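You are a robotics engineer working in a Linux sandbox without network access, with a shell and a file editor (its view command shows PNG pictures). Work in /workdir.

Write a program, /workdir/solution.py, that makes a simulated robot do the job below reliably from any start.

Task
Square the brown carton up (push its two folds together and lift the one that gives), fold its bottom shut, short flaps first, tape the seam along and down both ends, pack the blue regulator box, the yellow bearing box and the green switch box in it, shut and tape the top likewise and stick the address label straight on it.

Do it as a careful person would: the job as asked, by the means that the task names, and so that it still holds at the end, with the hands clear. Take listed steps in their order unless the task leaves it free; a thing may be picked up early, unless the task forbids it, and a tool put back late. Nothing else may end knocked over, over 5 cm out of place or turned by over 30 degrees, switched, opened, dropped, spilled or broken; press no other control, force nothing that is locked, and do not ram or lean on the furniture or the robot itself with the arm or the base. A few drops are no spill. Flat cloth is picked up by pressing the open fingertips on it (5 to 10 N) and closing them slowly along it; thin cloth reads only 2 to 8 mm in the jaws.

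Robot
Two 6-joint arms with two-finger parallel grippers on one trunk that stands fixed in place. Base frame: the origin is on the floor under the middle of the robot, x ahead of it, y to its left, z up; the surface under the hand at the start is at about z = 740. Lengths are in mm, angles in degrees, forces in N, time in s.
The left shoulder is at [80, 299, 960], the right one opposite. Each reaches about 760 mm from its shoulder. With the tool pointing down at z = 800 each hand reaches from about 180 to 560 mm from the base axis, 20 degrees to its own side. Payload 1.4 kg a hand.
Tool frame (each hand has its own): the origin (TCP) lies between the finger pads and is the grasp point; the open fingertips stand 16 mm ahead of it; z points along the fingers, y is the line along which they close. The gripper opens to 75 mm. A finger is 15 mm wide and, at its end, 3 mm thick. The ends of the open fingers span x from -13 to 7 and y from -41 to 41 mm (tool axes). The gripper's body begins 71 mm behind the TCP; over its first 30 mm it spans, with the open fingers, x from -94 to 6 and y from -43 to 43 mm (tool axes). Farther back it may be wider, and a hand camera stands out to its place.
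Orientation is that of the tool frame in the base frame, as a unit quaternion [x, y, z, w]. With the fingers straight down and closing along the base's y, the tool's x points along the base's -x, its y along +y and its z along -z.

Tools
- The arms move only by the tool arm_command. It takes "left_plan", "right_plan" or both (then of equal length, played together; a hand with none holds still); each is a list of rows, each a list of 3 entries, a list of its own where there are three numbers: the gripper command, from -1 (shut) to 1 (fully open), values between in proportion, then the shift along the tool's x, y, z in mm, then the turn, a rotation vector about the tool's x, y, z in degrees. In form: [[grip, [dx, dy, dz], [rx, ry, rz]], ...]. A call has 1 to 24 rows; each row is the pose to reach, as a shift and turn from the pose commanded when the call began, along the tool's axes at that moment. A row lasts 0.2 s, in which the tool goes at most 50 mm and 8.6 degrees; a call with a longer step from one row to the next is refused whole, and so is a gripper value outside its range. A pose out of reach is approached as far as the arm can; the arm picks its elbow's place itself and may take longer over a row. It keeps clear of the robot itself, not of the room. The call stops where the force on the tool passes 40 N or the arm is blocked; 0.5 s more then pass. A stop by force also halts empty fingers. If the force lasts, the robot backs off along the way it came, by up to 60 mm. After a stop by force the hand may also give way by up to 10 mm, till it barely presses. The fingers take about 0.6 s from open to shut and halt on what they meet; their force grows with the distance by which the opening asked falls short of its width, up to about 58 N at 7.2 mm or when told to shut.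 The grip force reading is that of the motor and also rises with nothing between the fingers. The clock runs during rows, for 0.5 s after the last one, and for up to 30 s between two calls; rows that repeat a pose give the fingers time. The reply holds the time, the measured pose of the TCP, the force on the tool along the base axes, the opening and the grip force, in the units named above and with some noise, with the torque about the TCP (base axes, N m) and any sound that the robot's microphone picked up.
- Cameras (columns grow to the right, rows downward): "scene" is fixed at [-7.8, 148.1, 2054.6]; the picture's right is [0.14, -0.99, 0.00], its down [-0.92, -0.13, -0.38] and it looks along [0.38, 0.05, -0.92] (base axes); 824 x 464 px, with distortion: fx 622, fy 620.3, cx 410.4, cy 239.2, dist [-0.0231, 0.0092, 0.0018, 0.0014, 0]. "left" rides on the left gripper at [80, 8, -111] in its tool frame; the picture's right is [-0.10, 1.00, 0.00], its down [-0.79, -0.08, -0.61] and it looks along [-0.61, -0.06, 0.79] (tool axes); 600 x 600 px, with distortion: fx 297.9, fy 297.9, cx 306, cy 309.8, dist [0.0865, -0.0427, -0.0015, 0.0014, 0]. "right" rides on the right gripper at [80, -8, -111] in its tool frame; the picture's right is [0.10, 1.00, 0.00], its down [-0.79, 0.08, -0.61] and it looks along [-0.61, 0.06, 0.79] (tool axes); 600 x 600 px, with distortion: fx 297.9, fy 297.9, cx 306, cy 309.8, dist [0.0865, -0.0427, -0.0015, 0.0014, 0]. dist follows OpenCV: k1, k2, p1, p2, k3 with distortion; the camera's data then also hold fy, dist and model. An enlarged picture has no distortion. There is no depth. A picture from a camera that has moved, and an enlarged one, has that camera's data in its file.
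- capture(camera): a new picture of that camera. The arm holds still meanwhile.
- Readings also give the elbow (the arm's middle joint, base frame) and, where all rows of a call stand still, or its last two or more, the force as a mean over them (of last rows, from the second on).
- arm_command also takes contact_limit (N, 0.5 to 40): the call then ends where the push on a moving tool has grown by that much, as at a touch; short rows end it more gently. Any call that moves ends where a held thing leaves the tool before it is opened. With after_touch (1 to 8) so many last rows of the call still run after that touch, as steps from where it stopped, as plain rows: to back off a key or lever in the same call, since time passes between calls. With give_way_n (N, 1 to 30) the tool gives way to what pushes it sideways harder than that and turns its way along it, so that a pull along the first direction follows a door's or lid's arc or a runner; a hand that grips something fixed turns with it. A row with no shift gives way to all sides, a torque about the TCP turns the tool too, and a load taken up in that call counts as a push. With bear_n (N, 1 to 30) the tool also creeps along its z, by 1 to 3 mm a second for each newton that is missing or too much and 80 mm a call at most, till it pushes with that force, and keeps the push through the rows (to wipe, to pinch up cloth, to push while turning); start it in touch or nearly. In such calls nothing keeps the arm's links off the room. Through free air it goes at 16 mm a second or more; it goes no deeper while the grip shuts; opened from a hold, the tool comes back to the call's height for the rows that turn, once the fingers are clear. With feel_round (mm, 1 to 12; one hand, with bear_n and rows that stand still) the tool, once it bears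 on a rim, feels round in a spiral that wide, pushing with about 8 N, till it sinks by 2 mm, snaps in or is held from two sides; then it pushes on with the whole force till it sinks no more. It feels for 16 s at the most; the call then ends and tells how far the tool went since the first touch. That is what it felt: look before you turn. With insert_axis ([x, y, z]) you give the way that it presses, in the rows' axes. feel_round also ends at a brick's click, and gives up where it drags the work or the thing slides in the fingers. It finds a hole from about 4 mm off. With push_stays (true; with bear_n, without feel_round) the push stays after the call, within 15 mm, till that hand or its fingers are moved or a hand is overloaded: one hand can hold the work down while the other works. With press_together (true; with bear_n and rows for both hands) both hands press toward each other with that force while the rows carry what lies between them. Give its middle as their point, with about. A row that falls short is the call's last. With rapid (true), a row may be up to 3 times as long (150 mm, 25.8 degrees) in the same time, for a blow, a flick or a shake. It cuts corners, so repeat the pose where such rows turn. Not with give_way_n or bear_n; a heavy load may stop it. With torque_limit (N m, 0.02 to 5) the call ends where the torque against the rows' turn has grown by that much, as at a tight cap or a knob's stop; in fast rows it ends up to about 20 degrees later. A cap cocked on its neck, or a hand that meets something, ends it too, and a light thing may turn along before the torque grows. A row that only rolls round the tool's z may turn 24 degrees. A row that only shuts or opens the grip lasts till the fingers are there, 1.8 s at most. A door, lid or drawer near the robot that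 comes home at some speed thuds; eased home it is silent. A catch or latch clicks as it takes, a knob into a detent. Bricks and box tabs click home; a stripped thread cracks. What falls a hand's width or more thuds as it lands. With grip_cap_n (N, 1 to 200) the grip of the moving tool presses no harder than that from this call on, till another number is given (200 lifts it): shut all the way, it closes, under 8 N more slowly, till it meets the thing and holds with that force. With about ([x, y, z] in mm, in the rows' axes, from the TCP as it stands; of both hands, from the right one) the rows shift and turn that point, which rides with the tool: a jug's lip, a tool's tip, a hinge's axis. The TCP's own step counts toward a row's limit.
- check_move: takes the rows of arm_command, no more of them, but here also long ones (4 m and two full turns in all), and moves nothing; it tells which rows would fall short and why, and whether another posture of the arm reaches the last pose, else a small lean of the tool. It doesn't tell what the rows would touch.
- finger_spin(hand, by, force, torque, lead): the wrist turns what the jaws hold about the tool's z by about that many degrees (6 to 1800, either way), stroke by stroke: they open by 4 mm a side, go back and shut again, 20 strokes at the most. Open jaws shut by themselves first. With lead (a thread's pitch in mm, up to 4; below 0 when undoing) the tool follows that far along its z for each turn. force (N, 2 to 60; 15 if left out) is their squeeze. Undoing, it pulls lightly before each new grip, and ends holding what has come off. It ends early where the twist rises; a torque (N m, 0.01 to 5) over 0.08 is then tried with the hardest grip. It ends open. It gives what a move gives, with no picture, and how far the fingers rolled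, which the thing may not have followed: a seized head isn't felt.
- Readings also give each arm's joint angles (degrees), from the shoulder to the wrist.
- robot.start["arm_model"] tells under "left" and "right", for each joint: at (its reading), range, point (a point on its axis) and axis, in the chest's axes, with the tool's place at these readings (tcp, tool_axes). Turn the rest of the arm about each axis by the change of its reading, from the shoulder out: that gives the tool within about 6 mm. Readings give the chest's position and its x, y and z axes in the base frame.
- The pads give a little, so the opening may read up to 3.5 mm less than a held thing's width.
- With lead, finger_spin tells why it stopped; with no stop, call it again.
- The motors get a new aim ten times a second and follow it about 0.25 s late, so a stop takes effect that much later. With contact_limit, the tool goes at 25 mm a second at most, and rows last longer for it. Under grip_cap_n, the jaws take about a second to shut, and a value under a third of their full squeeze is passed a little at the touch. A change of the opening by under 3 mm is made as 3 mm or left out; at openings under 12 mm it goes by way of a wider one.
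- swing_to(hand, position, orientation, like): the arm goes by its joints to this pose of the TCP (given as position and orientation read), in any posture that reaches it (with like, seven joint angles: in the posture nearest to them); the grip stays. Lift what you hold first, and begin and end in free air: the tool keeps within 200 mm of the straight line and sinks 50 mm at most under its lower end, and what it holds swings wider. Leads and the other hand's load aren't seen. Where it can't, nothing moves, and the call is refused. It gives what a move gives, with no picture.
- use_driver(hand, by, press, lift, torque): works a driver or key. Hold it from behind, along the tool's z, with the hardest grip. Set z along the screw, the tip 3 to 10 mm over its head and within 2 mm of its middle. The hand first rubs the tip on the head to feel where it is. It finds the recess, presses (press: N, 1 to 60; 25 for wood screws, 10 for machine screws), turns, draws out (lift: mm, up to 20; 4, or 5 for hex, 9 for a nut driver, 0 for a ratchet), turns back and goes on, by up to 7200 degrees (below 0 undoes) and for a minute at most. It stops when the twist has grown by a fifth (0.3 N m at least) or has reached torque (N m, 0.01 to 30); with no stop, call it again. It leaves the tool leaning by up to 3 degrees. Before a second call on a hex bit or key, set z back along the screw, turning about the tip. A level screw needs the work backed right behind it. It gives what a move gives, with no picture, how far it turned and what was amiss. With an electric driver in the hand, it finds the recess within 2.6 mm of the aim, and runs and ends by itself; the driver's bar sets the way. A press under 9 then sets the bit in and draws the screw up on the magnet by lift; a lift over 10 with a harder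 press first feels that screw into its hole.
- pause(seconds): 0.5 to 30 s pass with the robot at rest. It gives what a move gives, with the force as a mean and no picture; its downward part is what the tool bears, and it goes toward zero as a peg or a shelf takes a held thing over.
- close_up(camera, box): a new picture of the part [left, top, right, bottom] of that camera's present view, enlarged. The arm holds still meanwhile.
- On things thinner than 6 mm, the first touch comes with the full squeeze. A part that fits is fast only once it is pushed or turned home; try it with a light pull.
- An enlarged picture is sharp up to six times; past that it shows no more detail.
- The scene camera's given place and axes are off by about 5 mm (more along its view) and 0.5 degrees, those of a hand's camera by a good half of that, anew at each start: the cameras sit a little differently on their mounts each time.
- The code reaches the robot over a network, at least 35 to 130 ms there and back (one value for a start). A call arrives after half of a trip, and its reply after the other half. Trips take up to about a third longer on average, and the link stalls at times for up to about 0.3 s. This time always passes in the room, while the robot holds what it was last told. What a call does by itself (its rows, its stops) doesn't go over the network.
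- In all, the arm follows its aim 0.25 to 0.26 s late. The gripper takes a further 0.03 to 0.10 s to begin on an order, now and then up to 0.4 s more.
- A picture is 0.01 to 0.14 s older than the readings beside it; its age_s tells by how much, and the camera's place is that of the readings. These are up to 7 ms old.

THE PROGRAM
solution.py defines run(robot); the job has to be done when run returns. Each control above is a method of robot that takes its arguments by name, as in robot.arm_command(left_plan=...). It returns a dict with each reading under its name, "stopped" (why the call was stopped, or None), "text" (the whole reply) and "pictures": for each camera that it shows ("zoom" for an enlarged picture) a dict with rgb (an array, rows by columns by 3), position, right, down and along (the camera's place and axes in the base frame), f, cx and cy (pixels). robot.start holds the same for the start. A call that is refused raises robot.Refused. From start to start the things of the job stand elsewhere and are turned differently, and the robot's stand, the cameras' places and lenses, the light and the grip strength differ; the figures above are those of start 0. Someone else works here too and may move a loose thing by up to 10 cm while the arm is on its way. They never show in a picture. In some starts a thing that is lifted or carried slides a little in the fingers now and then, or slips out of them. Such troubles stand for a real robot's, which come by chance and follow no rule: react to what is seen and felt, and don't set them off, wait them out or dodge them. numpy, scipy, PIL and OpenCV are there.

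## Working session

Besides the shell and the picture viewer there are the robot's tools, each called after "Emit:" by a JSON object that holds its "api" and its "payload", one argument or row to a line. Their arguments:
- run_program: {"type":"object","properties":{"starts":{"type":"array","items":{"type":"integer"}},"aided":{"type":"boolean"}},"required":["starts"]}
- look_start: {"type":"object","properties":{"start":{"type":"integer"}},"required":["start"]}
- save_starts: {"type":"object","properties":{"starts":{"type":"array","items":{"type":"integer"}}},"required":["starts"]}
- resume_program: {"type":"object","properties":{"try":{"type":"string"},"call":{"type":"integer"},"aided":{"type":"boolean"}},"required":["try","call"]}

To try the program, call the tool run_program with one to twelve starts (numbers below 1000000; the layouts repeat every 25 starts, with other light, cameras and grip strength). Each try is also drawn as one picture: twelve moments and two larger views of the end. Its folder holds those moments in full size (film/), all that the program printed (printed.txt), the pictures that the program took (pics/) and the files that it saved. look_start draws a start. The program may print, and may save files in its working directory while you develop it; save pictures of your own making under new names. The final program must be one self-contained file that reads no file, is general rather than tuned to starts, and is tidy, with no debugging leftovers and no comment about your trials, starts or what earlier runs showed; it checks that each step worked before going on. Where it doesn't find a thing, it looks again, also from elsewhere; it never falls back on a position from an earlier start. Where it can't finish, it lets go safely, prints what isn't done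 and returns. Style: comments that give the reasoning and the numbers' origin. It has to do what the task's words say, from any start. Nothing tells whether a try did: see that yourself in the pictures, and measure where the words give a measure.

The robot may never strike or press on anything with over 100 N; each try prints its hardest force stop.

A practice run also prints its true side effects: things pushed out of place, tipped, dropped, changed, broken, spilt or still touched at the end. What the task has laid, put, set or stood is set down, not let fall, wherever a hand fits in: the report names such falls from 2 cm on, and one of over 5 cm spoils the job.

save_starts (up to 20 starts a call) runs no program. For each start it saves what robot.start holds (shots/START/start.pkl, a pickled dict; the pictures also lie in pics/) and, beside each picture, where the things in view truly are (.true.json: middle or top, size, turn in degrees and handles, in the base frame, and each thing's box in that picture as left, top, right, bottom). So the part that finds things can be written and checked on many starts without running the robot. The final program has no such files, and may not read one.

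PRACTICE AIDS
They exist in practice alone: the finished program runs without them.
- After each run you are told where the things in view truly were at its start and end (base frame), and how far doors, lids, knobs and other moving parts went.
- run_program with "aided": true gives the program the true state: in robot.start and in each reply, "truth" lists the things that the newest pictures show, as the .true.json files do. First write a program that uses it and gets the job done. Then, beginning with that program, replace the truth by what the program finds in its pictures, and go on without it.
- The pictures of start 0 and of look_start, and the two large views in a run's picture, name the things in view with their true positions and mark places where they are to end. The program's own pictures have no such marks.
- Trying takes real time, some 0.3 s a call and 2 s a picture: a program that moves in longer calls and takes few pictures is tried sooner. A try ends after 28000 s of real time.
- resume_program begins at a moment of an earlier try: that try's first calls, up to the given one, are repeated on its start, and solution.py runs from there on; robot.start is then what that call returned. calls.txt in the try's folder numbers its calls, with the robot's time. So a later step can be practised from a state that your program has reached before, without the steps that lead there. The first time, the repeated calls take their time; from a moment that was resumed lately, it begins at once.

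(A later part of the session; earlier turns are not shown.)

```bash
cd /workdir; sed -n 400,720p src/f_steps.py; cat src/g_run.py
```

```text
    edge = crease + FLAP * (sind(angle) * inward + cosd(angle) * Z) + 1.5 * min(1, angle / 45) * outward
    if flap == "far":  # it can only be drawn toward the hand
        heading, slant = -inward, np.interp(angle, (0, 40, 90), (68, 62, 52))
    else:
        heading, slant = inward, np.interp(angle, (0, 45, 90, 112, 135, 150), (78, 72, 60, 50, 34, 22))
    R = rot(Z, yaw) @ axes(sind(slant) * heading - cosd(slant) * Z, -Z)
    point = np.subtract(FINGER_BACK, (0, 0, np.interp(angle, (0, 90), (20, 14))))
    T = with_point(edge + height * Z + lane * carton.frame[:3, 0], R, point)
    force = edge_force(inward, angle, 1.15 if flap in ("near", "far") else 0.72)
    return pressing(side, T, share * force, point)


def fold_short_flaps(job):
    """Fold both at once, so that their pushes cancel, and as far in as they go."""
    arms, carton = job.arms, job.look()
    if min(carton.angle("left"), carton.angle("right")) > 70:
        return True

    def hand(side, angle, share=1, height=0):
        yaw = SIGN[side] * np.interp(angle, (30, 90), (20, 6))
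        # Over the packed boxes the fingers have room only beyond the middle.
        return on_edge(side, carton, side, angle, share, height, yaw, 20 if carton.other_end else 0)

    arms.travel(jaws=SHUT, **both(lambda side: hand(side, 0, 0, 40)))
    job.confirm(carton)
    job.expect(carton.but(left=88, right=88))
    arms.move(speed=30, **both(lambda side: [hand(side, 0, 0, -5), hand(side, 0)]))
    # Held for 7 s at their stop, they spring back just to level and let the long flaps pass.
    angles = (10, 20, 30, 45, 60, 75, 90, 105, 120, 130, 138)
    arms.move(speed=50, wait=7, **both(lambda side: [hand(side, angle) for angle in angles]))
    arms.move(speed=100, **both(lambda side: [hand(side, angle, 0, 3) for angle in (138, 120, 100, 80)]
                                + [hand(side, 60, 0, 70)]))


def fold_long_flap(job, flap):
    """Fold it shut once. It springs back half way, low enough for one hand to shut both."""
    arms, carton = job.arms, job.look()
    start = carton.angle(flap)
    if start > 38:
        return True
    side, yaw = ("right", 15) if flap == "near" else ("left", -30)

    def hand(angle, share=1, height=0):
        return {side: on_edge(side, carton, flap, angle, share, height, yaw)}

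    def way(angles, *manner):
        return {side: [hand(angle, *manner)[side] for angle in angles]}

    start = max(start, 0)
    arms.travel(jaws={side: 0}, **hand(start, 0, 45))
    job.confirm(carton)
    job.expect(carton.but(**{flap: 48}), carton.but(**{flap: 25}))
    arms.move(**hand(start, 0, 15))
    arms.move(speed=40, **hand(start, 0, -5))
    angles = [start] + [angle for angle in (5, 10, 15, 20, 30, 40, 50, 60, 70, 80, 90) if angle > start]
    arms.move(speed=50, wait=4, **way(angles))
    arms.move(**way((80, 60, 40), 0, 10))
    arms.move(**hand(30, 0, 50))


# ---------------------------------------------------------------------------- taping

TAPING_PLACE = (425, -50, 17)  # here the gun reaches from the right end wall to the far edge


def holder(S, height, force=0, across=0):
    """The left hand, its jaws across the seam. It also leans against the gun, which would tip the carton."""
    point = (-5, 0, 16)
    R = S[:3, :3] @ rot(X, -np.interp(height, (0, 90), (20, 32))) @ axes(-Z, Y)
    return pressing("left", with_point(at(S, (across, 60, height)), R, point),
                    -force * (Z + S[:3, 1] / 7), point)


def hold_shut(job, carton):
    """Press both long flaps down with the left hand, one finger on each, beside the tape's lane."""
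    arms, S = job.arms, carton.frame
    between_edges = FLAP * (sind(carton.angle("near")) - sind(carton.angle("far"))) / 2
    arms.travel(left=holder(S, 95), jaws={"left": 75})
    job.confirm(carton)
    stages = [(45, 0, 75), (30, 4, 72), (20, 10, 66), (8, 18, 60)]  # height, force and opening
    if carton.taped:
        stages = [(-4, 0, 56), (0, 8, 56)]
    arms.settle("left", holder(S, stages[0][0] + 25, 0, between_edges))
    # The creases need 12 N; the rest keeps the carton from sliding under the gun.
    for height, force, opening in stages + [(0, 27, 56)]:
        arms.move(left=holder(S, height, force, between_edges * height / 45), jaws={"left": opening},
                  speed=60)
    if at(inverse(S) @ arms.where("left"), FINGERTIP)[2] > 12:
        raise Setback("the long flaps do not go down")


def run_gun(job, S):
    """Roll tape up the right end wall and along the seam, and cut it at the far edge."""
    arms = job.arms
    seam = S[:3, 1]
    wall = -HALF_LENGTH - 12  # the roller's middle when it touches the wall

    def roller_at(along, height, lean, push=0, down=0):
        """The gun nose down, its handle `lean` ahead; the roller pushes along the seam and down."""
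        place = at(S, (across, along, height))
        G = with_point(place, axes(np.cross(Z, seam), -sind(lean) * seam - cosd(lean) * Z), Gun.ROLLER)
        return holding_gun(job, G, (place, down * Z - push * seam))

    def roller():
        return at(inverse(S) @ arms.where("right") @ inverse(TAPING_GRASP), Gun.ROLLER)

    across = 5  # the gun's weight bends the wrist, which brings the roller so much nearer
    arms.travel(right=roller_at(wall - 40, 20, -12))
    # The tape takes hold only within 15 mm of the seam; it is then heard to rip off the roll.
    for across in (5, 17, -7):
        arms.move(right=[roller_at(wall - 25, height, -12) for height in (-15, -65)], speed=80)
        arms.move(right=[roller_at(wall, -65, -12), roller_at(wall, -65, -12, 5)], speed=30)
        wall = roller()[1]
        arms.move(right=[roller_at(wall, height, -12, 6.5) for height in (-65, -15)], speed=40)
        if arms.heard("rip"):
            break
    # At the top edge the push would fling the roller off the carton, so it creeps up and eases.
    for height in range(-8, 35, 6):
        arms.move(right=roller_at(wall, height, -12, np.interp(height, (-8, 10), (5, 2))), speed=30)
        if roller()[2] > 5:
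            break
    arms.move(right=[roller_at(-112, 13, -8, 1, 1), roller_at(-105, 11, -5, 0, 6),
                     roller_at(-40, 11, 5, 0, 6)], speed=40)
    if roller()[1] < -70:
        raise Setback("the gun did not get over the edge")
    # By now the tape holds the flaps, and the left hand is in the way.
    arms.move(left=[holder(S, 0), pose(20 * seam) @ holder(S, 50)], speed=60)
    arms.rest("left")
    arms.move(right=roller_at(105, 11, 5, 0, 6), speed=60)
    # As the roller drops over the edge, the blade behind it comes down on the tape.
    arms.move(right=[roller_at(140, 11, 5, 0, 3)] + [roller_at(142, -12, 5, 0, down) for down in (2, 6)],
              speed=40)
    arms.move(right=[roller_at(145, 40, 5), roller_at(0, 70, 0)], speed=80)


def colour_on(views, colour, points, normal):
    """The share of a flat patch that shows a colour, in the picture that shows most of it."""
    shares = [0]
    for view in views:
        seen = sample(view.map(colour), view.project(points))[:, 0]
        if unit(view.place()[:3, 3] - points.mean(0)) @ normal > 0.3 and np.isfinite(seen).mean() > 0.5:
            shares.append(np.nanmean(seen))
    return max(shares)


def tape_seen(job):
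    """Whether tape lies down the right end wall, along the seam and down the left end wall."""
    S = job.carton.frame
    seam = [(0, along, 0) for along in range(-115, 116, 10)]
    right, left = [[(x, s * HALF_LENGTH, -depth) for x in (-6, 6) for depth in range(6, 37, 6)]
                   for s in (-1, 1)]
    return [colour_on(job.seen, "tape", at(S, points), normal) > 0.7
            for points, normal in ((right, -S[:3, 1]), (seam, Z), (left, S[:3, 1]))]


def tape(job):
    """The gun lays tape well only up a wall, so each end gets a stroke, with a half turn between."""
    if job.look().taped:
        if not tape_seen(job)[0]:
            job.do(place, *TAPING_PLACE)  # where the cameras see both ends
        right, seam, left = tape_seen(job)
        if right and seam and left:
            return True
        if right:
            job.carton.values[2] += 180  # it looks the same both ways round
    job.do(place, *TAPING_PLACE)
    job.do(move_gun, GUN_PARK)
    carton = job.look()
    hold_shut(job, carton)
    shut = Carton([*carton.values[:4], 90, 90, 90, 90], other_end=carton.other_end, taped=True)
    job.expect(shut)
    job.sight(shut)
    take_gun(job, TAPING_GRASP)
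    run_gun(job, shut.frame)
    put_gun(job, GUN_PARK)


# ---------------------------------------------------------------------------- packing

def box_grasp(box):
    """The most upright grasp of a box that the left arm reaches, and its tilt; or None."""
    height = box.size[2] / 2
    turns = range(0, 360, 90 if box.size[0] == box.size[1] else 180)
    choices = itertools.product(range(-55, 56, 5), range(-15, 16, 5), (0, 8, -8), turns)
    for tilt, crook, skew, turn in sorted(choices, key=lambda c: np.abs(c[:3]) @ (0.1, 0.25, 0.2)):
        # The fingertips stay 4 mm above the table; the box aligns itself between the jaws.
        grasp = pose((0, 0, max(height - 14, 20 - height) + 0.4 * abs(crook)),
                     rot(Z, turn + skew) @ rot(X, crook) @ DOWN @ rot(Y, tilt))
        if min(margin("left", raised(box.frame @ grasp, up)) for up in (0, 50)) > 5:
            return grasp, tilt
    return None, None


def draw_nearer(job, box):
    """Hook the fingers over the far upper edge of a box that is out of reach and pull it in."""
    arms, B = job.arms, box.frame
    outward = unit((B[:3, 3] - arm_base("left")) * (1, 1, 0))
    reach = (box.size[:2] / 2 / (np.abs(outward @ B[:3, :2]) + 1e-6)).min()
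    point = (7, 0, 2)
    T = with_point(at(B, (0, 0, box.size[2] / 2)) + (reach + 8) * outward,
                   axes(sind(50) * outward - cosd(50) * Z, -outward), point)
    pulled = pose(-115 * outward) @ T
    arms.travel(left=pose(45 * Z - 15 * outward) @ T, jaws={"left": 25})
    job.confirm(box)
    arms.move(left=[raised(T, 10), T, pressing("left", T, -2 * Z, point)], speed=50)
    arms.move(left=pressing("left", pulled, -2 * Z - 2 * outward, point), speed=60)
    box.values[:2] -= 100 * outward[:2]
    arms.move(left=[pose(8 * outward + 10 * Z) @ pulled, raised(pulled, 60)])


def put_box_down(job):
    """Set the held box down where it can be taken from straight above, well clear of the rest."""
    arms = job.arms
    box, grasp = job.held["left"]
    places = [spot(job.on_table(x, y, 55), y, yaw, box.height) for x in range(370, 481, 20)
              for y in range(300, 461, 20) for yaw in (0, 90, 180, 270)]
    places = [B for B in places if (B @ grasp)[1, 1] > 0.9 and margin("left", B @ grasp) > 3]
    B = max(places, key=lambda B: min(
        [norm(np.maximum(np.abs(at(inverse(T), B[:3, 3])) - half, 0)) for T, half in arms.blocks.values()]
        + [110]) - 0.1 * B[0, 3])
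    arms.travel(left=leaned("left", raised(B @ grasp, 50)))
    arms.move(left=B @ grasp, speed=60)
    job.let_go("left", 75)
    arms.move(left=leaned("left", raised(B @ grasp, 60)))


def pack(job, box, lane, floor):
    """Set a box into the carton, `lane` beyond its middle and `floor` above the table."""
    arms = job.arms
    # Within 390 mm of the left shoulder, or the hand would not reach over the rim.
    x = job.on_table(395, 100, 60)
    job.do(place, x, min(100 + 1.8 * (x - 395), 170), 0, 60)
    grasp, tilt = box_grasp(job.find(box, radius=300, turn=90))
    if grasp is None:
        return draw_nearer(job, box)
    # 20 N hold it surely and do not dent it.
    grip(job, "left", box, grasp, 75, 20, 50)
    arms.move(left=raised(box.frame @ grasp, 50))
    if tilt:  # a tilted hand would not fit into the carton
        return put_box_down(job)
    # The hand is 86 mm wide, so it leans toward the carton's middle.
    crook = -8 * np.sign(lane)
    T = spot(*job.carton.values[:3]) @ pose((lane, 0, floor + box.size[2] / 2 + grasp[2, 3] + 2),
                                             rot(Y, crook) @ axes(-Z, Y))
    above = [leaned("left", pose((*T[:2, 3], TABLE + up), T[:3, :3])) for up in (232, 140)]
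    arms.travel(left=above[0])
    job.confirm(job.carton)
    arms.move(left=[above[1], raised(T, 15)], speed=120)
    arms.move(left=T, speed=40)
    job.let_go("left", arms.opening("left") + 7)
    arms.move(left=[T @ pose((0, 0, -35)), *above[::-1]], speed=120)
    # Glare may take all colour from its top, but without the box the board would show there.
    top = at(raised(box.frame, floor), face_points(box.local[:1]))
    return colour_on([job.picture("left")], "board", top, Z) < 0.4


# ---------------------------------------------------------------------------- the label

LABELLING_PLACE = (405, 230, 0, 75)  # leaves the right arm room to lie low behind the label


def at_label(L, along, height):
    """The right hand with its jaws above and below the label's plane, so far from its near end.

    It points 25 degrees down, which keeps its camera above the carton's top.
    """
    return L @ pose((along - Label.LENGTH / 2, 0, height), rot(Y, 25) @ axes(X, Y))


def peel_label(job):
    """Pinch the end that stands out of the feeder and draw the label straight off."""
    arms, label = job.arms, job.label
    if job.held["right"]:
        arms.rest("right")
        if fit(label, label.values, job.views(label))[0] < label.enough:
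            return True
        job.held["right"], arms.carried["right"] = None, np.zeros((0, 4))
    L = job.find(label).frame
    arms.travel(right=at_label(L, -63, 60), jaws={"right": 36})
    job.confirm(label)
    arms.settle("right", at_label(L, -40, 5))
    arms.settle("right", at_label(L, 0, 5), speed=50)
    arms.fingers("right", 0, 200)
    job.take("right", label, at_label(pose(), 0, 0))
    arms.move(right=[at_label(L, -back, height)
                     for back, height in ((33, 10), (73, 20), (113, 35), (133, 100))], speed=40)
    arms.blocks["feeder"] = label.block()


def stick_label(job):
    """Lay the label along the middle of the near long flap and press it on with the left hand."""
    arms, S = job.arms, job.look().frame
    L = S @ pose((-FLAP / 2, 0, 0), rot(Z, 90))

    def thumb(along, height, force=0):
        R = S[:3, :3] @ rot(X, -25) @ axes(-Z, Y)
        return pressing("left", with_point(at(L, (along, 0, height)), R), -force * Z)

    if not job.held["right"]:
        label = job.find(Label((*L[:2, 3], yaw_of(L)), L[2, 3]), radius=60)
        if abs(wrap(label.values[2] - yaw_of(L), 180)) > 8:
            raise Unfinished("the label, which is on but askew")
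        return True
    # It droops by 20 degrees, and is drawn 15 mm toward the hand as it is laid down.
    arms.travel(right=at_label(L, 37, 110))
    job.confirm(job.carton)
    arms.settle("right", at_label(L, 37, 85), speed=50)
    arms.move(right=[at_label(L, *stage) for stage in ((26, 50), (18, 28), (15, 10))], speed=30)
    arms.travel(left=thumb(35, 60), jaws={"left": 45})
    arms.move(left=[thumb(35, 10), thumb(35, 0), thumb(35, 0, 8)], speed=50)
    job.held["right"], arms.carried["right"] = None, np.zeros((0, 4))
    arms.fingers("right", 12)
    arms.move(right=[at_label(L, -15, 16), at_label(L, -40, 40)], speed=30)
    arms.move(right=at_label(L, -170, 100))
    arms.move(left=[thumb(35, 0), thumb(35, 25)] + [
        thumb(along, height, force) for along in (0, -40)
        for height, force in ((25, 0), (0, 0), (0, 8), (0, 0), (25, 0))], speed=50)
    arms.move(left=thumb(-40, 80))


# ---------------------------------------------------------------------------- the job

# Any nearer, the hand on the near flap would meet the trunk. Folding draws it 25 mm toward the edge.
FOLDING_PLACE = (440, -30, 10, 125)


def plan(job):
    """The parts of the job in their order, each with its steps and their arguments."""
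    blue, yellow, green = job.boxes
    shut = [(place, *FOLDING_PLACE), (fold_long_flap, "near"), (fold_long_flap, "far")]
    return {
        "square the carton up": [(find_carton,), (calibrate,), (find_tools,), (move_gun, GUN_PARK),
                                 (drag_flat,), (calibrate,), (open_up,), (square_up,)],
        "fold its bottom shut": [(stand_up,), (fold_short_flaps,), *shut],
        "tape its bottom": [(tape,)],
        # The short flaps have to swing in between the boxes' ends, so all stand in the middle,
        # the yellow one on the blue. The bottom's two layers are 6 mm thick.
        "pack the boxes": [(place, 440, -10, 0), (tumble,), (pack, blue, -32, 7),
                           (pack, yellow, -35, 46), (pack, green, 35, 5)],
        "fold its top shut": [(fold_short_flaps,), *shut],
        "tape its top": [(tape,)],
        "stick the label on": [(place, *LABELLING_PLACE), (peel_label,), (stick_label,)],
        "put the tape gun back": [(return_gun,)],
    }


def return_gun(job):
    return job.gun_home is None or move_gun(job, job.gun_home)


def run(robot):
    job = Job(robot)
    parts = plan(job)
    try:
        for part in list(parts):
            for step in parts[part]:
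                job.do(*step)
            del parts[part]
        job.arms.rest()
    except (Unfinished, Setback) as reason:
        print(f"Stopped at {reason}. Not done: {', '.join(parts) or 'nothing'}.")
        job.recover()
```

```bash
cd /workdir; cat dev/overlay.py 2>/dev/null | head -220; ls dev
```

```text
# ======================================================================= DEV OVERLAY
import pickle, glob, os, re, time, traceback, builtins
np.set_printoptions(precision=1, suppress=True, linewidth=200)
class D: n=0; log=None; T={}; cur=set(); index=0; job=None; marks={}; depth=0; t=0; stop=None; start=None
def P(*a): builtins.print(*a, file=D.log)
def print(*a):
    builtins.print(*a)
    if D.log: P('  ##', *a)
def freeze(o):
    if type(o).__name__ in ('Job','Arms','Calibration','View','Box','Gun','Label','FlatCarton','Carton'):
        if id(o) in freeze.seen: return ('ref', id(o))
        freeze.seen.add(id(o))
        d={k:v for k,v in o.__dict__.items() if k not in ('robot','maps')}
        if 'rgb' in d: d['rgb']=cv2.imencode('.png',d['rgb'],[cv2.IMWRITE_PNG_COMPRESSION,1])[1].tobytes()
        if 'reading' in d: d['reading']={k:v for k,v in d['reading'].items() if k!='pictures'}
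        return ('obj', id(o), type(o).__name__, {k:freeze(v) for k,v in d.items()})
    if isinstance(o,dict): return ('dict',{k:freeze(v) for k,v in o.items()})
    if isinstance(o,(list,tuple)): return (type(o).__name__,[freeze(v) for v in o])
    return ('raw',o)
def thaw(f,seen):
    if f[0]=='ref': return seen[f[1]]
    if f[0]=='obj':
        o=seen[f[1]]=object.__new__(globals()[f[2]]); o.__dict__.update({k:thaw(v,seen) for k,v in f[3].items()})
        if f[2]=='Calibration' and len(o.values)==30:
            c=Calibration(); c.made=bool(o.values.any()); c.values=np.r_[o.values,0,0,0]; c.certainty[:30,:30]=o.certainty; c.grey=o.grey; o.__dict__=c.__dict__
        if f[2]=='View': o.__dict__.setdefault('hidden',o.__dict__.get('behind_arms')); o.maps={}; o.rgb=cv2.imdecode(np.frombuffer(o.rgb,np.uint8),1)
        return o
    if f[0]=='dict': return {k:thaw(v,seen) for k,v in f[1].items()}
    if f[0] in('list','tuple'): return getattr(builtins,f[0])(thaw(v,seen) for v in f[1])
    return f[1]
def dump(o,fn): freeze.seen=set(); pickle.dump(freeze(o),open(fn,'wb'))
def load(fn): return thaw(pickle.load(open(fn,'rb')),{})
def draw(view,model,values,col=(0,0,255),im=None):
    im=view.rgb[...,::-1].copy() if im is None else im
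    f=model.faces(values); a,b,sh=edge_points(f,5); on,_=outline(f,a,b,sh,view.place()[:3,3],view.focal[0]); c=f.reshape(-1,3)
    if on.any():
      for p in view.project((c[a]*(1-sh)+c[b]*sh)[on]):
        if np.isfinite(p).all(): cv2.circle(im,tuple(np.round(p*4).astype(int)),5,col,-1,cv2.LINE_AA,2)
    return im
def strip(ims,h=400): return np.hstack([cv2.resize(i,(int(i.shape[1]*h/i.shape[0]),h),interpolation=cv2.INTER_AREA) for i in ims])
def carton_truth():
    c={k.replace('brown carton ',''):v for k,v in D.T.items() if k in D.cur and 'carton' in k}; out=''
    if 'brown carton' in c and 'back wall' in c:
        a,b=np.array(c['brown carton']['centre']),np.array(c['back wall']['centre']); out+=f"mid{(a+b)/2} "
    elif 'left wall' in c and 'right wall' in c:
        a,b=np.array(c['left wall']['centre']),np.array(c['right wall']['centre']); out+=f"mid{(a+b)/2} "
    if 'brown carton' in c: t=c['brown carton']; out+=f"front{t['centre']} tilt{t['tilt']} yaw{t['yaw']:.0f} "
    if 'inside' in c: t=c['inside']; out+=f"in{t['top']} {(t['yaw']+180)%180-90:.0f} "
    return out+' '.join(f"{''.join(w[0] for w in k.split())}={t['now']:.0f}" for k,t in sorted(c.items(),key=lambda kt:kt[0].split()[::-1]) if 'now' in t and (abs(t['now'])>1.5))
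def truth_of(name):
    if name=='carton': return carton_truth()
    k={'label':'address label','tape gun':'red tape gun'}.get(name,name); t=D.T.get(k)
    return f"{t['centre']} yaw{t['yaw']:.0f} tilt{t['tilt']}{'' if k in D.cur else ' (old)'}" if t else ''
_call=Arms.call
def call(self,name,**kw):
    try: r=_call(self,name,**kw)
    except Setback: D.n+=1; raise
    D.n+=1; D.t=r.get('t',D.t)
    if name in('arm_command','swing_to'): D.cur=set()
    for t in r.get('truth') or []: D.T[t['name']]=t; name in('capture','close_up') and D.cur.add(t['name'])
    extra=[l for l in r['text'].split('\n') if l.strip() and not re.match(r'(left|right)_|t:|chest|stops so far|(left|right) joints allow',l)]
    if extra and name in('arm_command','swing_to'): P('     !!',D.n,' / '.join(extra)[:300])
    return r
Arms.call=call
_play=Arms.play
def play(self,rows,**kw):
    import sys
    f=sys._getframe(1)
    while f.f_code.co_name in('move','travel','settle','fingers','rest','lift'): f=f.f_back
    try: _play(self,rows,**kw)
    finally:
        P(f'    {D.n} {f.f_code.co_name}:{f.f_lineno}',' | '.join(f"{k[0]} tip{at(self.where(k),FINGERTIP).round()} e{(self.read(k)[:3,3]-rows[k][-1][:3,3]).round()} r{turn_of(self.read(k)[:3,:3]@rows[k][-1][:3,:3].T).round()} F{np.round(self.reading[k+'_ft_force'])} o{self.opening(k)}" for k in rows).replace('. ',' ').replace('.]',']'))
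        if D.job and isinstance((D.job.held['right'] or [0])[0],Gun) and f.f_code.co_name=='run_gun': P('         roller',f.f_locals['roller']()); (abs(f.f_locals['roller']()[2]+20)<5 and f.f_locals['roller']()[1]<-100 and 'height' not in f.f_locals or abs(f.f_locals['roller']()[1]-100)<12) and spy_gun(self,f.f_locals['S'])
Arms.play=play
def spy_gun(arms,S):
    keep=arms.reading; r=arms.call('capture',camera='scene'); arms.reading=keep; T={t['name']:t for t in r.get('truth') or []}
    if 'red tape gun' in T and ('brown carton inside' in D.T):
        g,c=T['red tape gun'],T.get('brown carton inside') or D.T['brown carton inside']; K=spot(*c['top'][:2],(c['yaw']+180)%180-90,S[2,3])
        P('         roller GUN true',at(inverse(K),np.array(g['centre'])),'yaw',round(g['yaw']-90-yaw_of(K)),'read',at(inverse(S),(arms.where("right") @ inverse(TAPING_GRASP))[:3,3]),'' if 'brown carton inside' in T else 'old')
_command=Arms.command
def command(self,side,T):
    m=margin(side,T)
    if m<-1: P('     margin',side,round(m),T[:3,3],joints_for(side,T))
    return _command(self,side,T)
Arms.command=command
_locate=locate
def locate(models,views,radius,turn):
    t=time.process_time()
    dump(dict(models=list(models),views=views,radius=radius,turn=turn,truth={k:D.T[k] for k in D.cur}),f'v{D.n:04d}.pkl')
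    s,v,m=_locate(models,views,radius,turn)
    P(f'  see {D.n} {type(m).__name__}{"(lying)" if getattr(m,"lying",0) else ""}#{list(models).index(m)} {"".join(w.camera[0] for w in views)} s={s:.2f} {v} ({time.process_time()-t:.1f}s) TRUE {truth_of(m.name)}')
    cv2.imwrite(f'v{D.n:04d}.jpg',strip([draw(w,m,v) for w in views]))
    return s,v,m
_fit=fit
def fit(model,guess,views,*a,**k):
    if k.get('calibrate'): dump(dict(model=model,views=views),f'cal{D.n:04d}.pkl')
    s,v=_fit(model,guess,views,*a,**k)
    if k.get('calibrate'):
        c=views[0].calibration.values; P(f'  calibrated s={s:.2f} {v}',c[:6],c[6:18],c[18:30],c[30:]*100)
    return s,v
_table_edge=table_edge
def table_edge(v):
    r=_table_edge(v); P('  edge',r[:2,3],yaw_of(r)); return r
_tape_seen=tape_seen
def tape_seen(job):
    r=_tape_seen(job); P('  tape',r); return r
_colour_on=colour_on
def colour_on(*a):
    r=_colour_on(*a); P('    colour',a[1],round(float(r),2))
    if a[1]=='board': im=a[0][0].rgb[...,::-1].copy(); [cv2.circle(im,tuple(p.astype(int)),2,(0,0,255),-1) for p in a[0][0].project(a[2]) if np.isfinite(p).all()]; cv2.imwrite(f'in{D.n:04d}.jpg',im)
    return r
def mark(job,name):
    job.arms.call('pause',seconds=.5); r=job.arms.reading
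    dump(dict(job=job,index=D.index,n=D.n,T=D.T),f'mark{D.n:04d}.pkl')
    D.marks[D.n]=(r['t'],np.r_[r['left_position'],r['right_position']]); pickle.dump(D.marks,open('marks.pkl','wb'))
    P(f'STEP {D.n} t={r["t"]:.0f} [{D.index}] {name}')
class Stop(Exception): pass
def do(self,step,*arguments):
    for k in range(7):
        if D.last!=(self.arms.moves,D.index) : mark(self,f"{step.__name__} {[a for a in arguments if isinstance(a,(int,float,str))] or ''} #{k}"); D.last=(self.arms.moves,D.index)
        try:
            if step(self,*arguments): return
        except Setback as setback:
            print(f"{step.__name__}: {setback}")
            if OPT.get('strict'): raise Stop
            self.recover()
    raise Unfinished(step.__name__)
Job.do=do; D.last=None
OPT={}
def run(robot):
    D.log=open('log.txt','w',buffering=1); D.start=int(re.search(r'start(\d+)',os.getcwd()).group(1)) if re.search(r'start(\d+)',os.getcwd()) else -1
    if robot.start['t']==0: job=Job(robot); first=0
    else:
        r=robot.start; key=np.r_[r['left_position'],r['right_position']]
        c=[(f,n) for f in sorted(glob.glob('/workdir/runs/*/marks.pkl')) for n,(t,p) in pickle.load(open(f,'rb')).items() if abs(t-r['t'])<.3 and norm(p-key)<2]
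        f,n=c[-1]; st=load(f.replace('marks.pkl',f'mark{n:04d}.pkl')); job=st['job']; job.arms.robot=robot; job.arms.reading=r; first=st['index']; D.n=st['n']; D.T=st['T']; P('resumed',f,n)
        first=OPT.get('first',first)
    D.job=job; steps=[s for part in plan(job).values() for s in part]
    try:
        for D.index in range(first,len(steps)):
            if D.index>=OPT.get('until',99): mark(job,'END'); return
            job.do(*steps[D.index])
        job.arms.rest(); P('ALL DONE',D.t); job.views(job.carton)
    except Stop: P('STOPPED'); job.views(job.carton); cv2.imwrite('stop.jpg',strip([w.rgb[...,::-1] for w in job.seen]))
    except (Unfinished,Setback) as e: print('UNFINISHED',e); job.recover()
    except Exception: P(traceback.format_exc()); raise
__pycache__
again.py
bench.py
build.sh
core.py
errs.py
head.py
kin.py
lab.py
last.sh
lg.sh
mont.py
overlay.py
overview.py
steps.py
sub.py
t_block.py
t_box.py
t_cal.py
t_cal2.py
t_clamp.py
t_clamp2.py
t_col.py
t_col2.py
t_col3.py
t_design.py
t_dry.py
t_fit.py
t_fric.py
t_g.py
t_hist.py
t_k.py
t_kin.py
t_pinch.py
t_place.py
t_place2.py
t_reach.py
t_rest.py
t_sag.py
t_stiff.py
t_tape_kin.py
t_tips.py
t_turn.py
tapes.py
topview.py
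```

```bash
cd /workdir; cat dev/core.py dev/t_dry.py dev/build.sh dev/lg.sh dev/tapes.py; ls runs | tail -30
```

```text
import glob
for f in sorted(glob.glob('/workdir/src/[a-g]_*.py')): exec(compile(open(f).read(),f,'exec'),globals())
exec(open('/workdir/dev/overlay.py').read().split('def carton_truth')[0],globals())
del print
class Fake:
    class Refused(Exception): pass
    def __init__(s,r): s.start=r
def shade(view,colour,im):
    m=view.map(colour)[...,0]; im[np.isnan(m)]=im[np.isnan(m)]*.6+np.array([70,0,0]); return im
def sheet(ims,cols,w,fn='/workdir/tmp/m.png'):
    T=[cv2.resize(i,(w,int(i.shape[0]*w/i.shape[1])),interpolation=cv2.INTER_AREA) for i in ims]; R=[]
    for j in range(0,len(T),cols):
        row=T[j:j+cols]; h=max(len(t) for t in row); row=np.hstack([np.pad(t,((0,h-len(t)),(0,0),(0,0))) for t in row]); R.append(np.pad(row,((0,0),(0,cols*w-row.shape[1]),(0,0))))
    cv2.imwrite(fn,np.vstack(R))
"""dry run with a perfect robot and oracle looks: margins and clearances"""
exec(open('/workdir/dev/core.py').read())
import sys,json
start=int(sys.argv[1]); st=pickle.load(open(f'/workdir/shots/{start}/start.pkl','rb')); T={}
for f in glob.glob(f'/workdir/shots/{start}/pics/*.true.json'):
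    for t in json.load(open(f))['things']: T[t['name']]=t
job=Job(Fake(st)); arms=job.arms; worst={}; rows_total=[0]
def where():
    f=sys._getframe(2)
    while f.f_code.co_name in('move','travel','settle','fingers','rest','lift','play','<dictcomp>','<listcomp>'): f=f.f_back
    return f'{D.index}:{f.f_code.co_name}:{f.f_lineno}'
def play(self,rows,**k):
    self.reading=dict(self.reading); n=max(map(len,rows.values())); rows_total[0]+=n+3
    for i in range(0,n,2):
        q={s:joints_for(s,rows[s][i]) if s in rows else self.true_joints(s) for s in SIDES}
        c=clearance(self.balls('left',q['left'])+(0,0,1000,0),[],self.balls('right',q['right'])+(0,0,1000,0))
        if c<15: key=('arms',where()); worst[key]=min(worst.get(key,99),round(c))
        if sys._getframe(2).f_code.co_name=='travel':
          for s in rows:
            c=clearance(self.balls(s,q[s]),self.blocks.values(),np.array([[0,0,0,0.]]))
            if c<5: key=('room',s,where()); worst[key]=min(worst.get(key,99),round(c))
    for s,p in rows.items():
        self.aim[s]=p[-1]; self.reading[s+'_position']=p[-1][:3,3]; self.reading[s+'_orientation']=Rotation.from_matrix(p[-1][:3,:3]).as_quat(); self.reading[s+'_joint angles']=np.insert(joints_for(s,p[-1]),2,0)
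        self.reading[s+'_opening']=self.jaws[s] or D.width
    self.moves+=1
Arms.play=play; Arms.call=lambda *a,**k:None; D.width=2.8
_c=Arms.command
def command(self,side,U):
    m=margin(side,U)
    if m<2: key=('margin',side,where()); 
    if m<2 and m<worst.get(key,(99,))[0]: worst[key]=(round(float(m),1),joints_for(side,U).round(),'off',np.round(gap(self.calibration.correction(side,joints_for(side,_c(self,side,U)))@_c(self,side,U),U)))
    return _c(self,side,U)
Arms.command=command
i=T['brown carton inside']; y=i['yaw']+90
job.carton.values=np.r_[np.array(i['top'][:2])+45*np.array([cosd(y),sind(y)]),y]
g=T.get('red tape gun',dict(centre=(500,-220),yaw=10)); job.gun.values=np.r_[g['centre'][:2],g['yaw']]; l=T['address label']; job.label.values=np.r_[l['centre'][:2],l['yaw']+90]
for b in job.boxes: b.true=np.r_[T[b.name]['centre'][:2],T[b.name]['yaw']]
def sight(self,*things,**k):
    t=things[0]
    if isinstance(t,Box) and t.true is not None: t.values=t.true; t.true=None; t.last=None
    elif isinstance(t,Box) and (t.values==(500,350,0)).all(): t.values=t.last
    D.width=getattr(t,'width',2.8) or 2.8; t.last=t.values
    self.arms.blocks[t.name]=t.block(); return t
Job.sight=sight; Job.picture=Job.views=lambda *a:[]
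_lg=Job.let_go
def let_go(self,side,o): t=self.held[side][0]; _lg(self,side,o); t.last=t.values
Job.let_go=let_go
EDGE=[271,217,316,245,230,235,226,320,310,232,265,330,259,214,260,270,322,361,245,270,220,270,337,265,315][start]
table_edge=lambda v: spot(EDGE,0) if start!=18 else spot(0,0,-33)@pose((205,0,0))
class V:
    def hide_behind(*a): pass
Job.picture=lambda *a:V(); Arms.heard=lambda *a:True
fit=lambda m,v,*a,**k:(0 if isinstance(m,Label) else 1,v); is_packed=lambda *a:True; colour_on=lambda *a:0
strokes=[0]
def tape_seen(job):
    if not job.carton.taped: strokes[0]=0
    return [strokes[0]>0,strokes[0]>0,strokes[0]>1]
_rg=run_gun
def run_gun(*a): strokes[0]+=1; _rg(*a)
_w=Arms.where
exec(open('/workdir/src/f_steps.py').read().split('def open_up')[1].split('def astride')[0].join(['def open_up','']).replace('< span - 12','< span + 999'))
steps=[s for part in plan(job).values() for s in part]
for D.index,s in enumerate(steps):
    if len(sys.argv)>2 and D.index>=int(sys.argv[2]): break
    job.do(*s)
for k,v in worst.items(): print(*k,v)
print('robot time',rows_total[0]*.2)
#!/bin/bash
# build.sh            -> final solution.py ; build.sh 'dict(until=5)' [extra.py] -> dev build
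cd /workdir; cat src/[a-g]_*.py > solution.py
if [ -n "$1" ]; then cat dev/overlay.py >> solution.py; echo "OPT.update($1)" >> solution.py; [ -n "$2" ] && cat $2 >> solution.py; fi
python3 -m py_compile solution.py && python3 -m pyflakes solution.py 2>/dev/null | grep -v "imported but unused\|redefinition" | head
#!/bin/bash
# lg.sh TRY [pattern] : short logs of all starts of a try (default: no move lines)
for d in /workdir/runs/$1_start*; do echo "== $(basename $d)"; if [ -z "$2" ]; then grep -v '^    [0-9]\|^    colour\|roller' $d/log.txt; else grep -E "$2" $d/log.txt; fi | cut -c1-${W:-190} | tail -${N:-60}; done
# tapes.py RUN... : rectified right wall / top / left wall at each tape check
import sys,re
exec(open('/workdir/dev/core.py').read())
def checks(run):
    last=None; out=[]
    for l in open(f'/workdir/runs/{run}/log.txt'):
        m=re.match(r'  see (\d+) Carton\S* \S+ s=\S+ \[(.*?)\]',l)
        if m: last=(int(m[1]),np.array(m[2].split(),float))
        if l.startswith('  tape [') and (not out or out[-1][0]!=last[0]): out.append((*last,l.strip().replace('np.','').replace('_','')))
    return out
def get(run,n,v):
    d=load(f'/workdir/runs/{run}/v{n:04d}.pkl'); c=[m for m in d['models'] if m.taped][0]; c.values=v
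    return c,d['views']
if __name__=='__main__':
  ims=[]
  for run in sys.argv[1:]:
    run,_,sel=run.partition(':'); C=checks(run)
    for k,(n,v,res) in enumerate(C):
        if sel and str(k) not in sel.split(','): continue
        c,views=get(run,n,v); S=c.frame; W={w.camera:w for w in views}
        def rect(w,P):
            if w is None: return np.zeros(P.shape[:2]+(3,),np.uint8)
            return np.nan_to_num(sample(w.rgb.astype(np.float32),w.project(at(S,P))))[...,::-1].astype(np.uint8)
        a,d=np.meshgrid(np.arange(-60,60.),np.arange(-10,100.))
        wall=lambda s: np.dstack([a,0*a+s*HALF_LENGTH,-d])
        u,x=np.meshgrid(np.arange(135,-135.,-1),np.arange(55,-55.,-1)); top=np.dstack([x,u,0*u])
        im=np.hstack([rect(W.get('right'),wall(-1)),rect(W.get('left'),wall(1))]+[rect(W.get(k),top) for k in('scene','right','left')])
        cv2.putText(im,f'{run[-2:]} {n} {res[5:]}',(245,12),0,.45,(255,255,255),1); ims.append(im)
  cv2.imwrite('/workdir/tmp/m.png',np.vstack(ims)); print(len(ims))
068_start22
068_start6
069_start0
069_start12
069_start22
069_start6
070_start0
071_start0
072_start0
073_start1
073_start13
073_start16
074_start13
075_start13
076_start13
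077_start13
077_start17
077_start2
077_start9
078_start9
079_start27
079_start29
079_start34
079_start36
079_start38
079_start42
079_start44
079_start45
079_start47
079_start49
```

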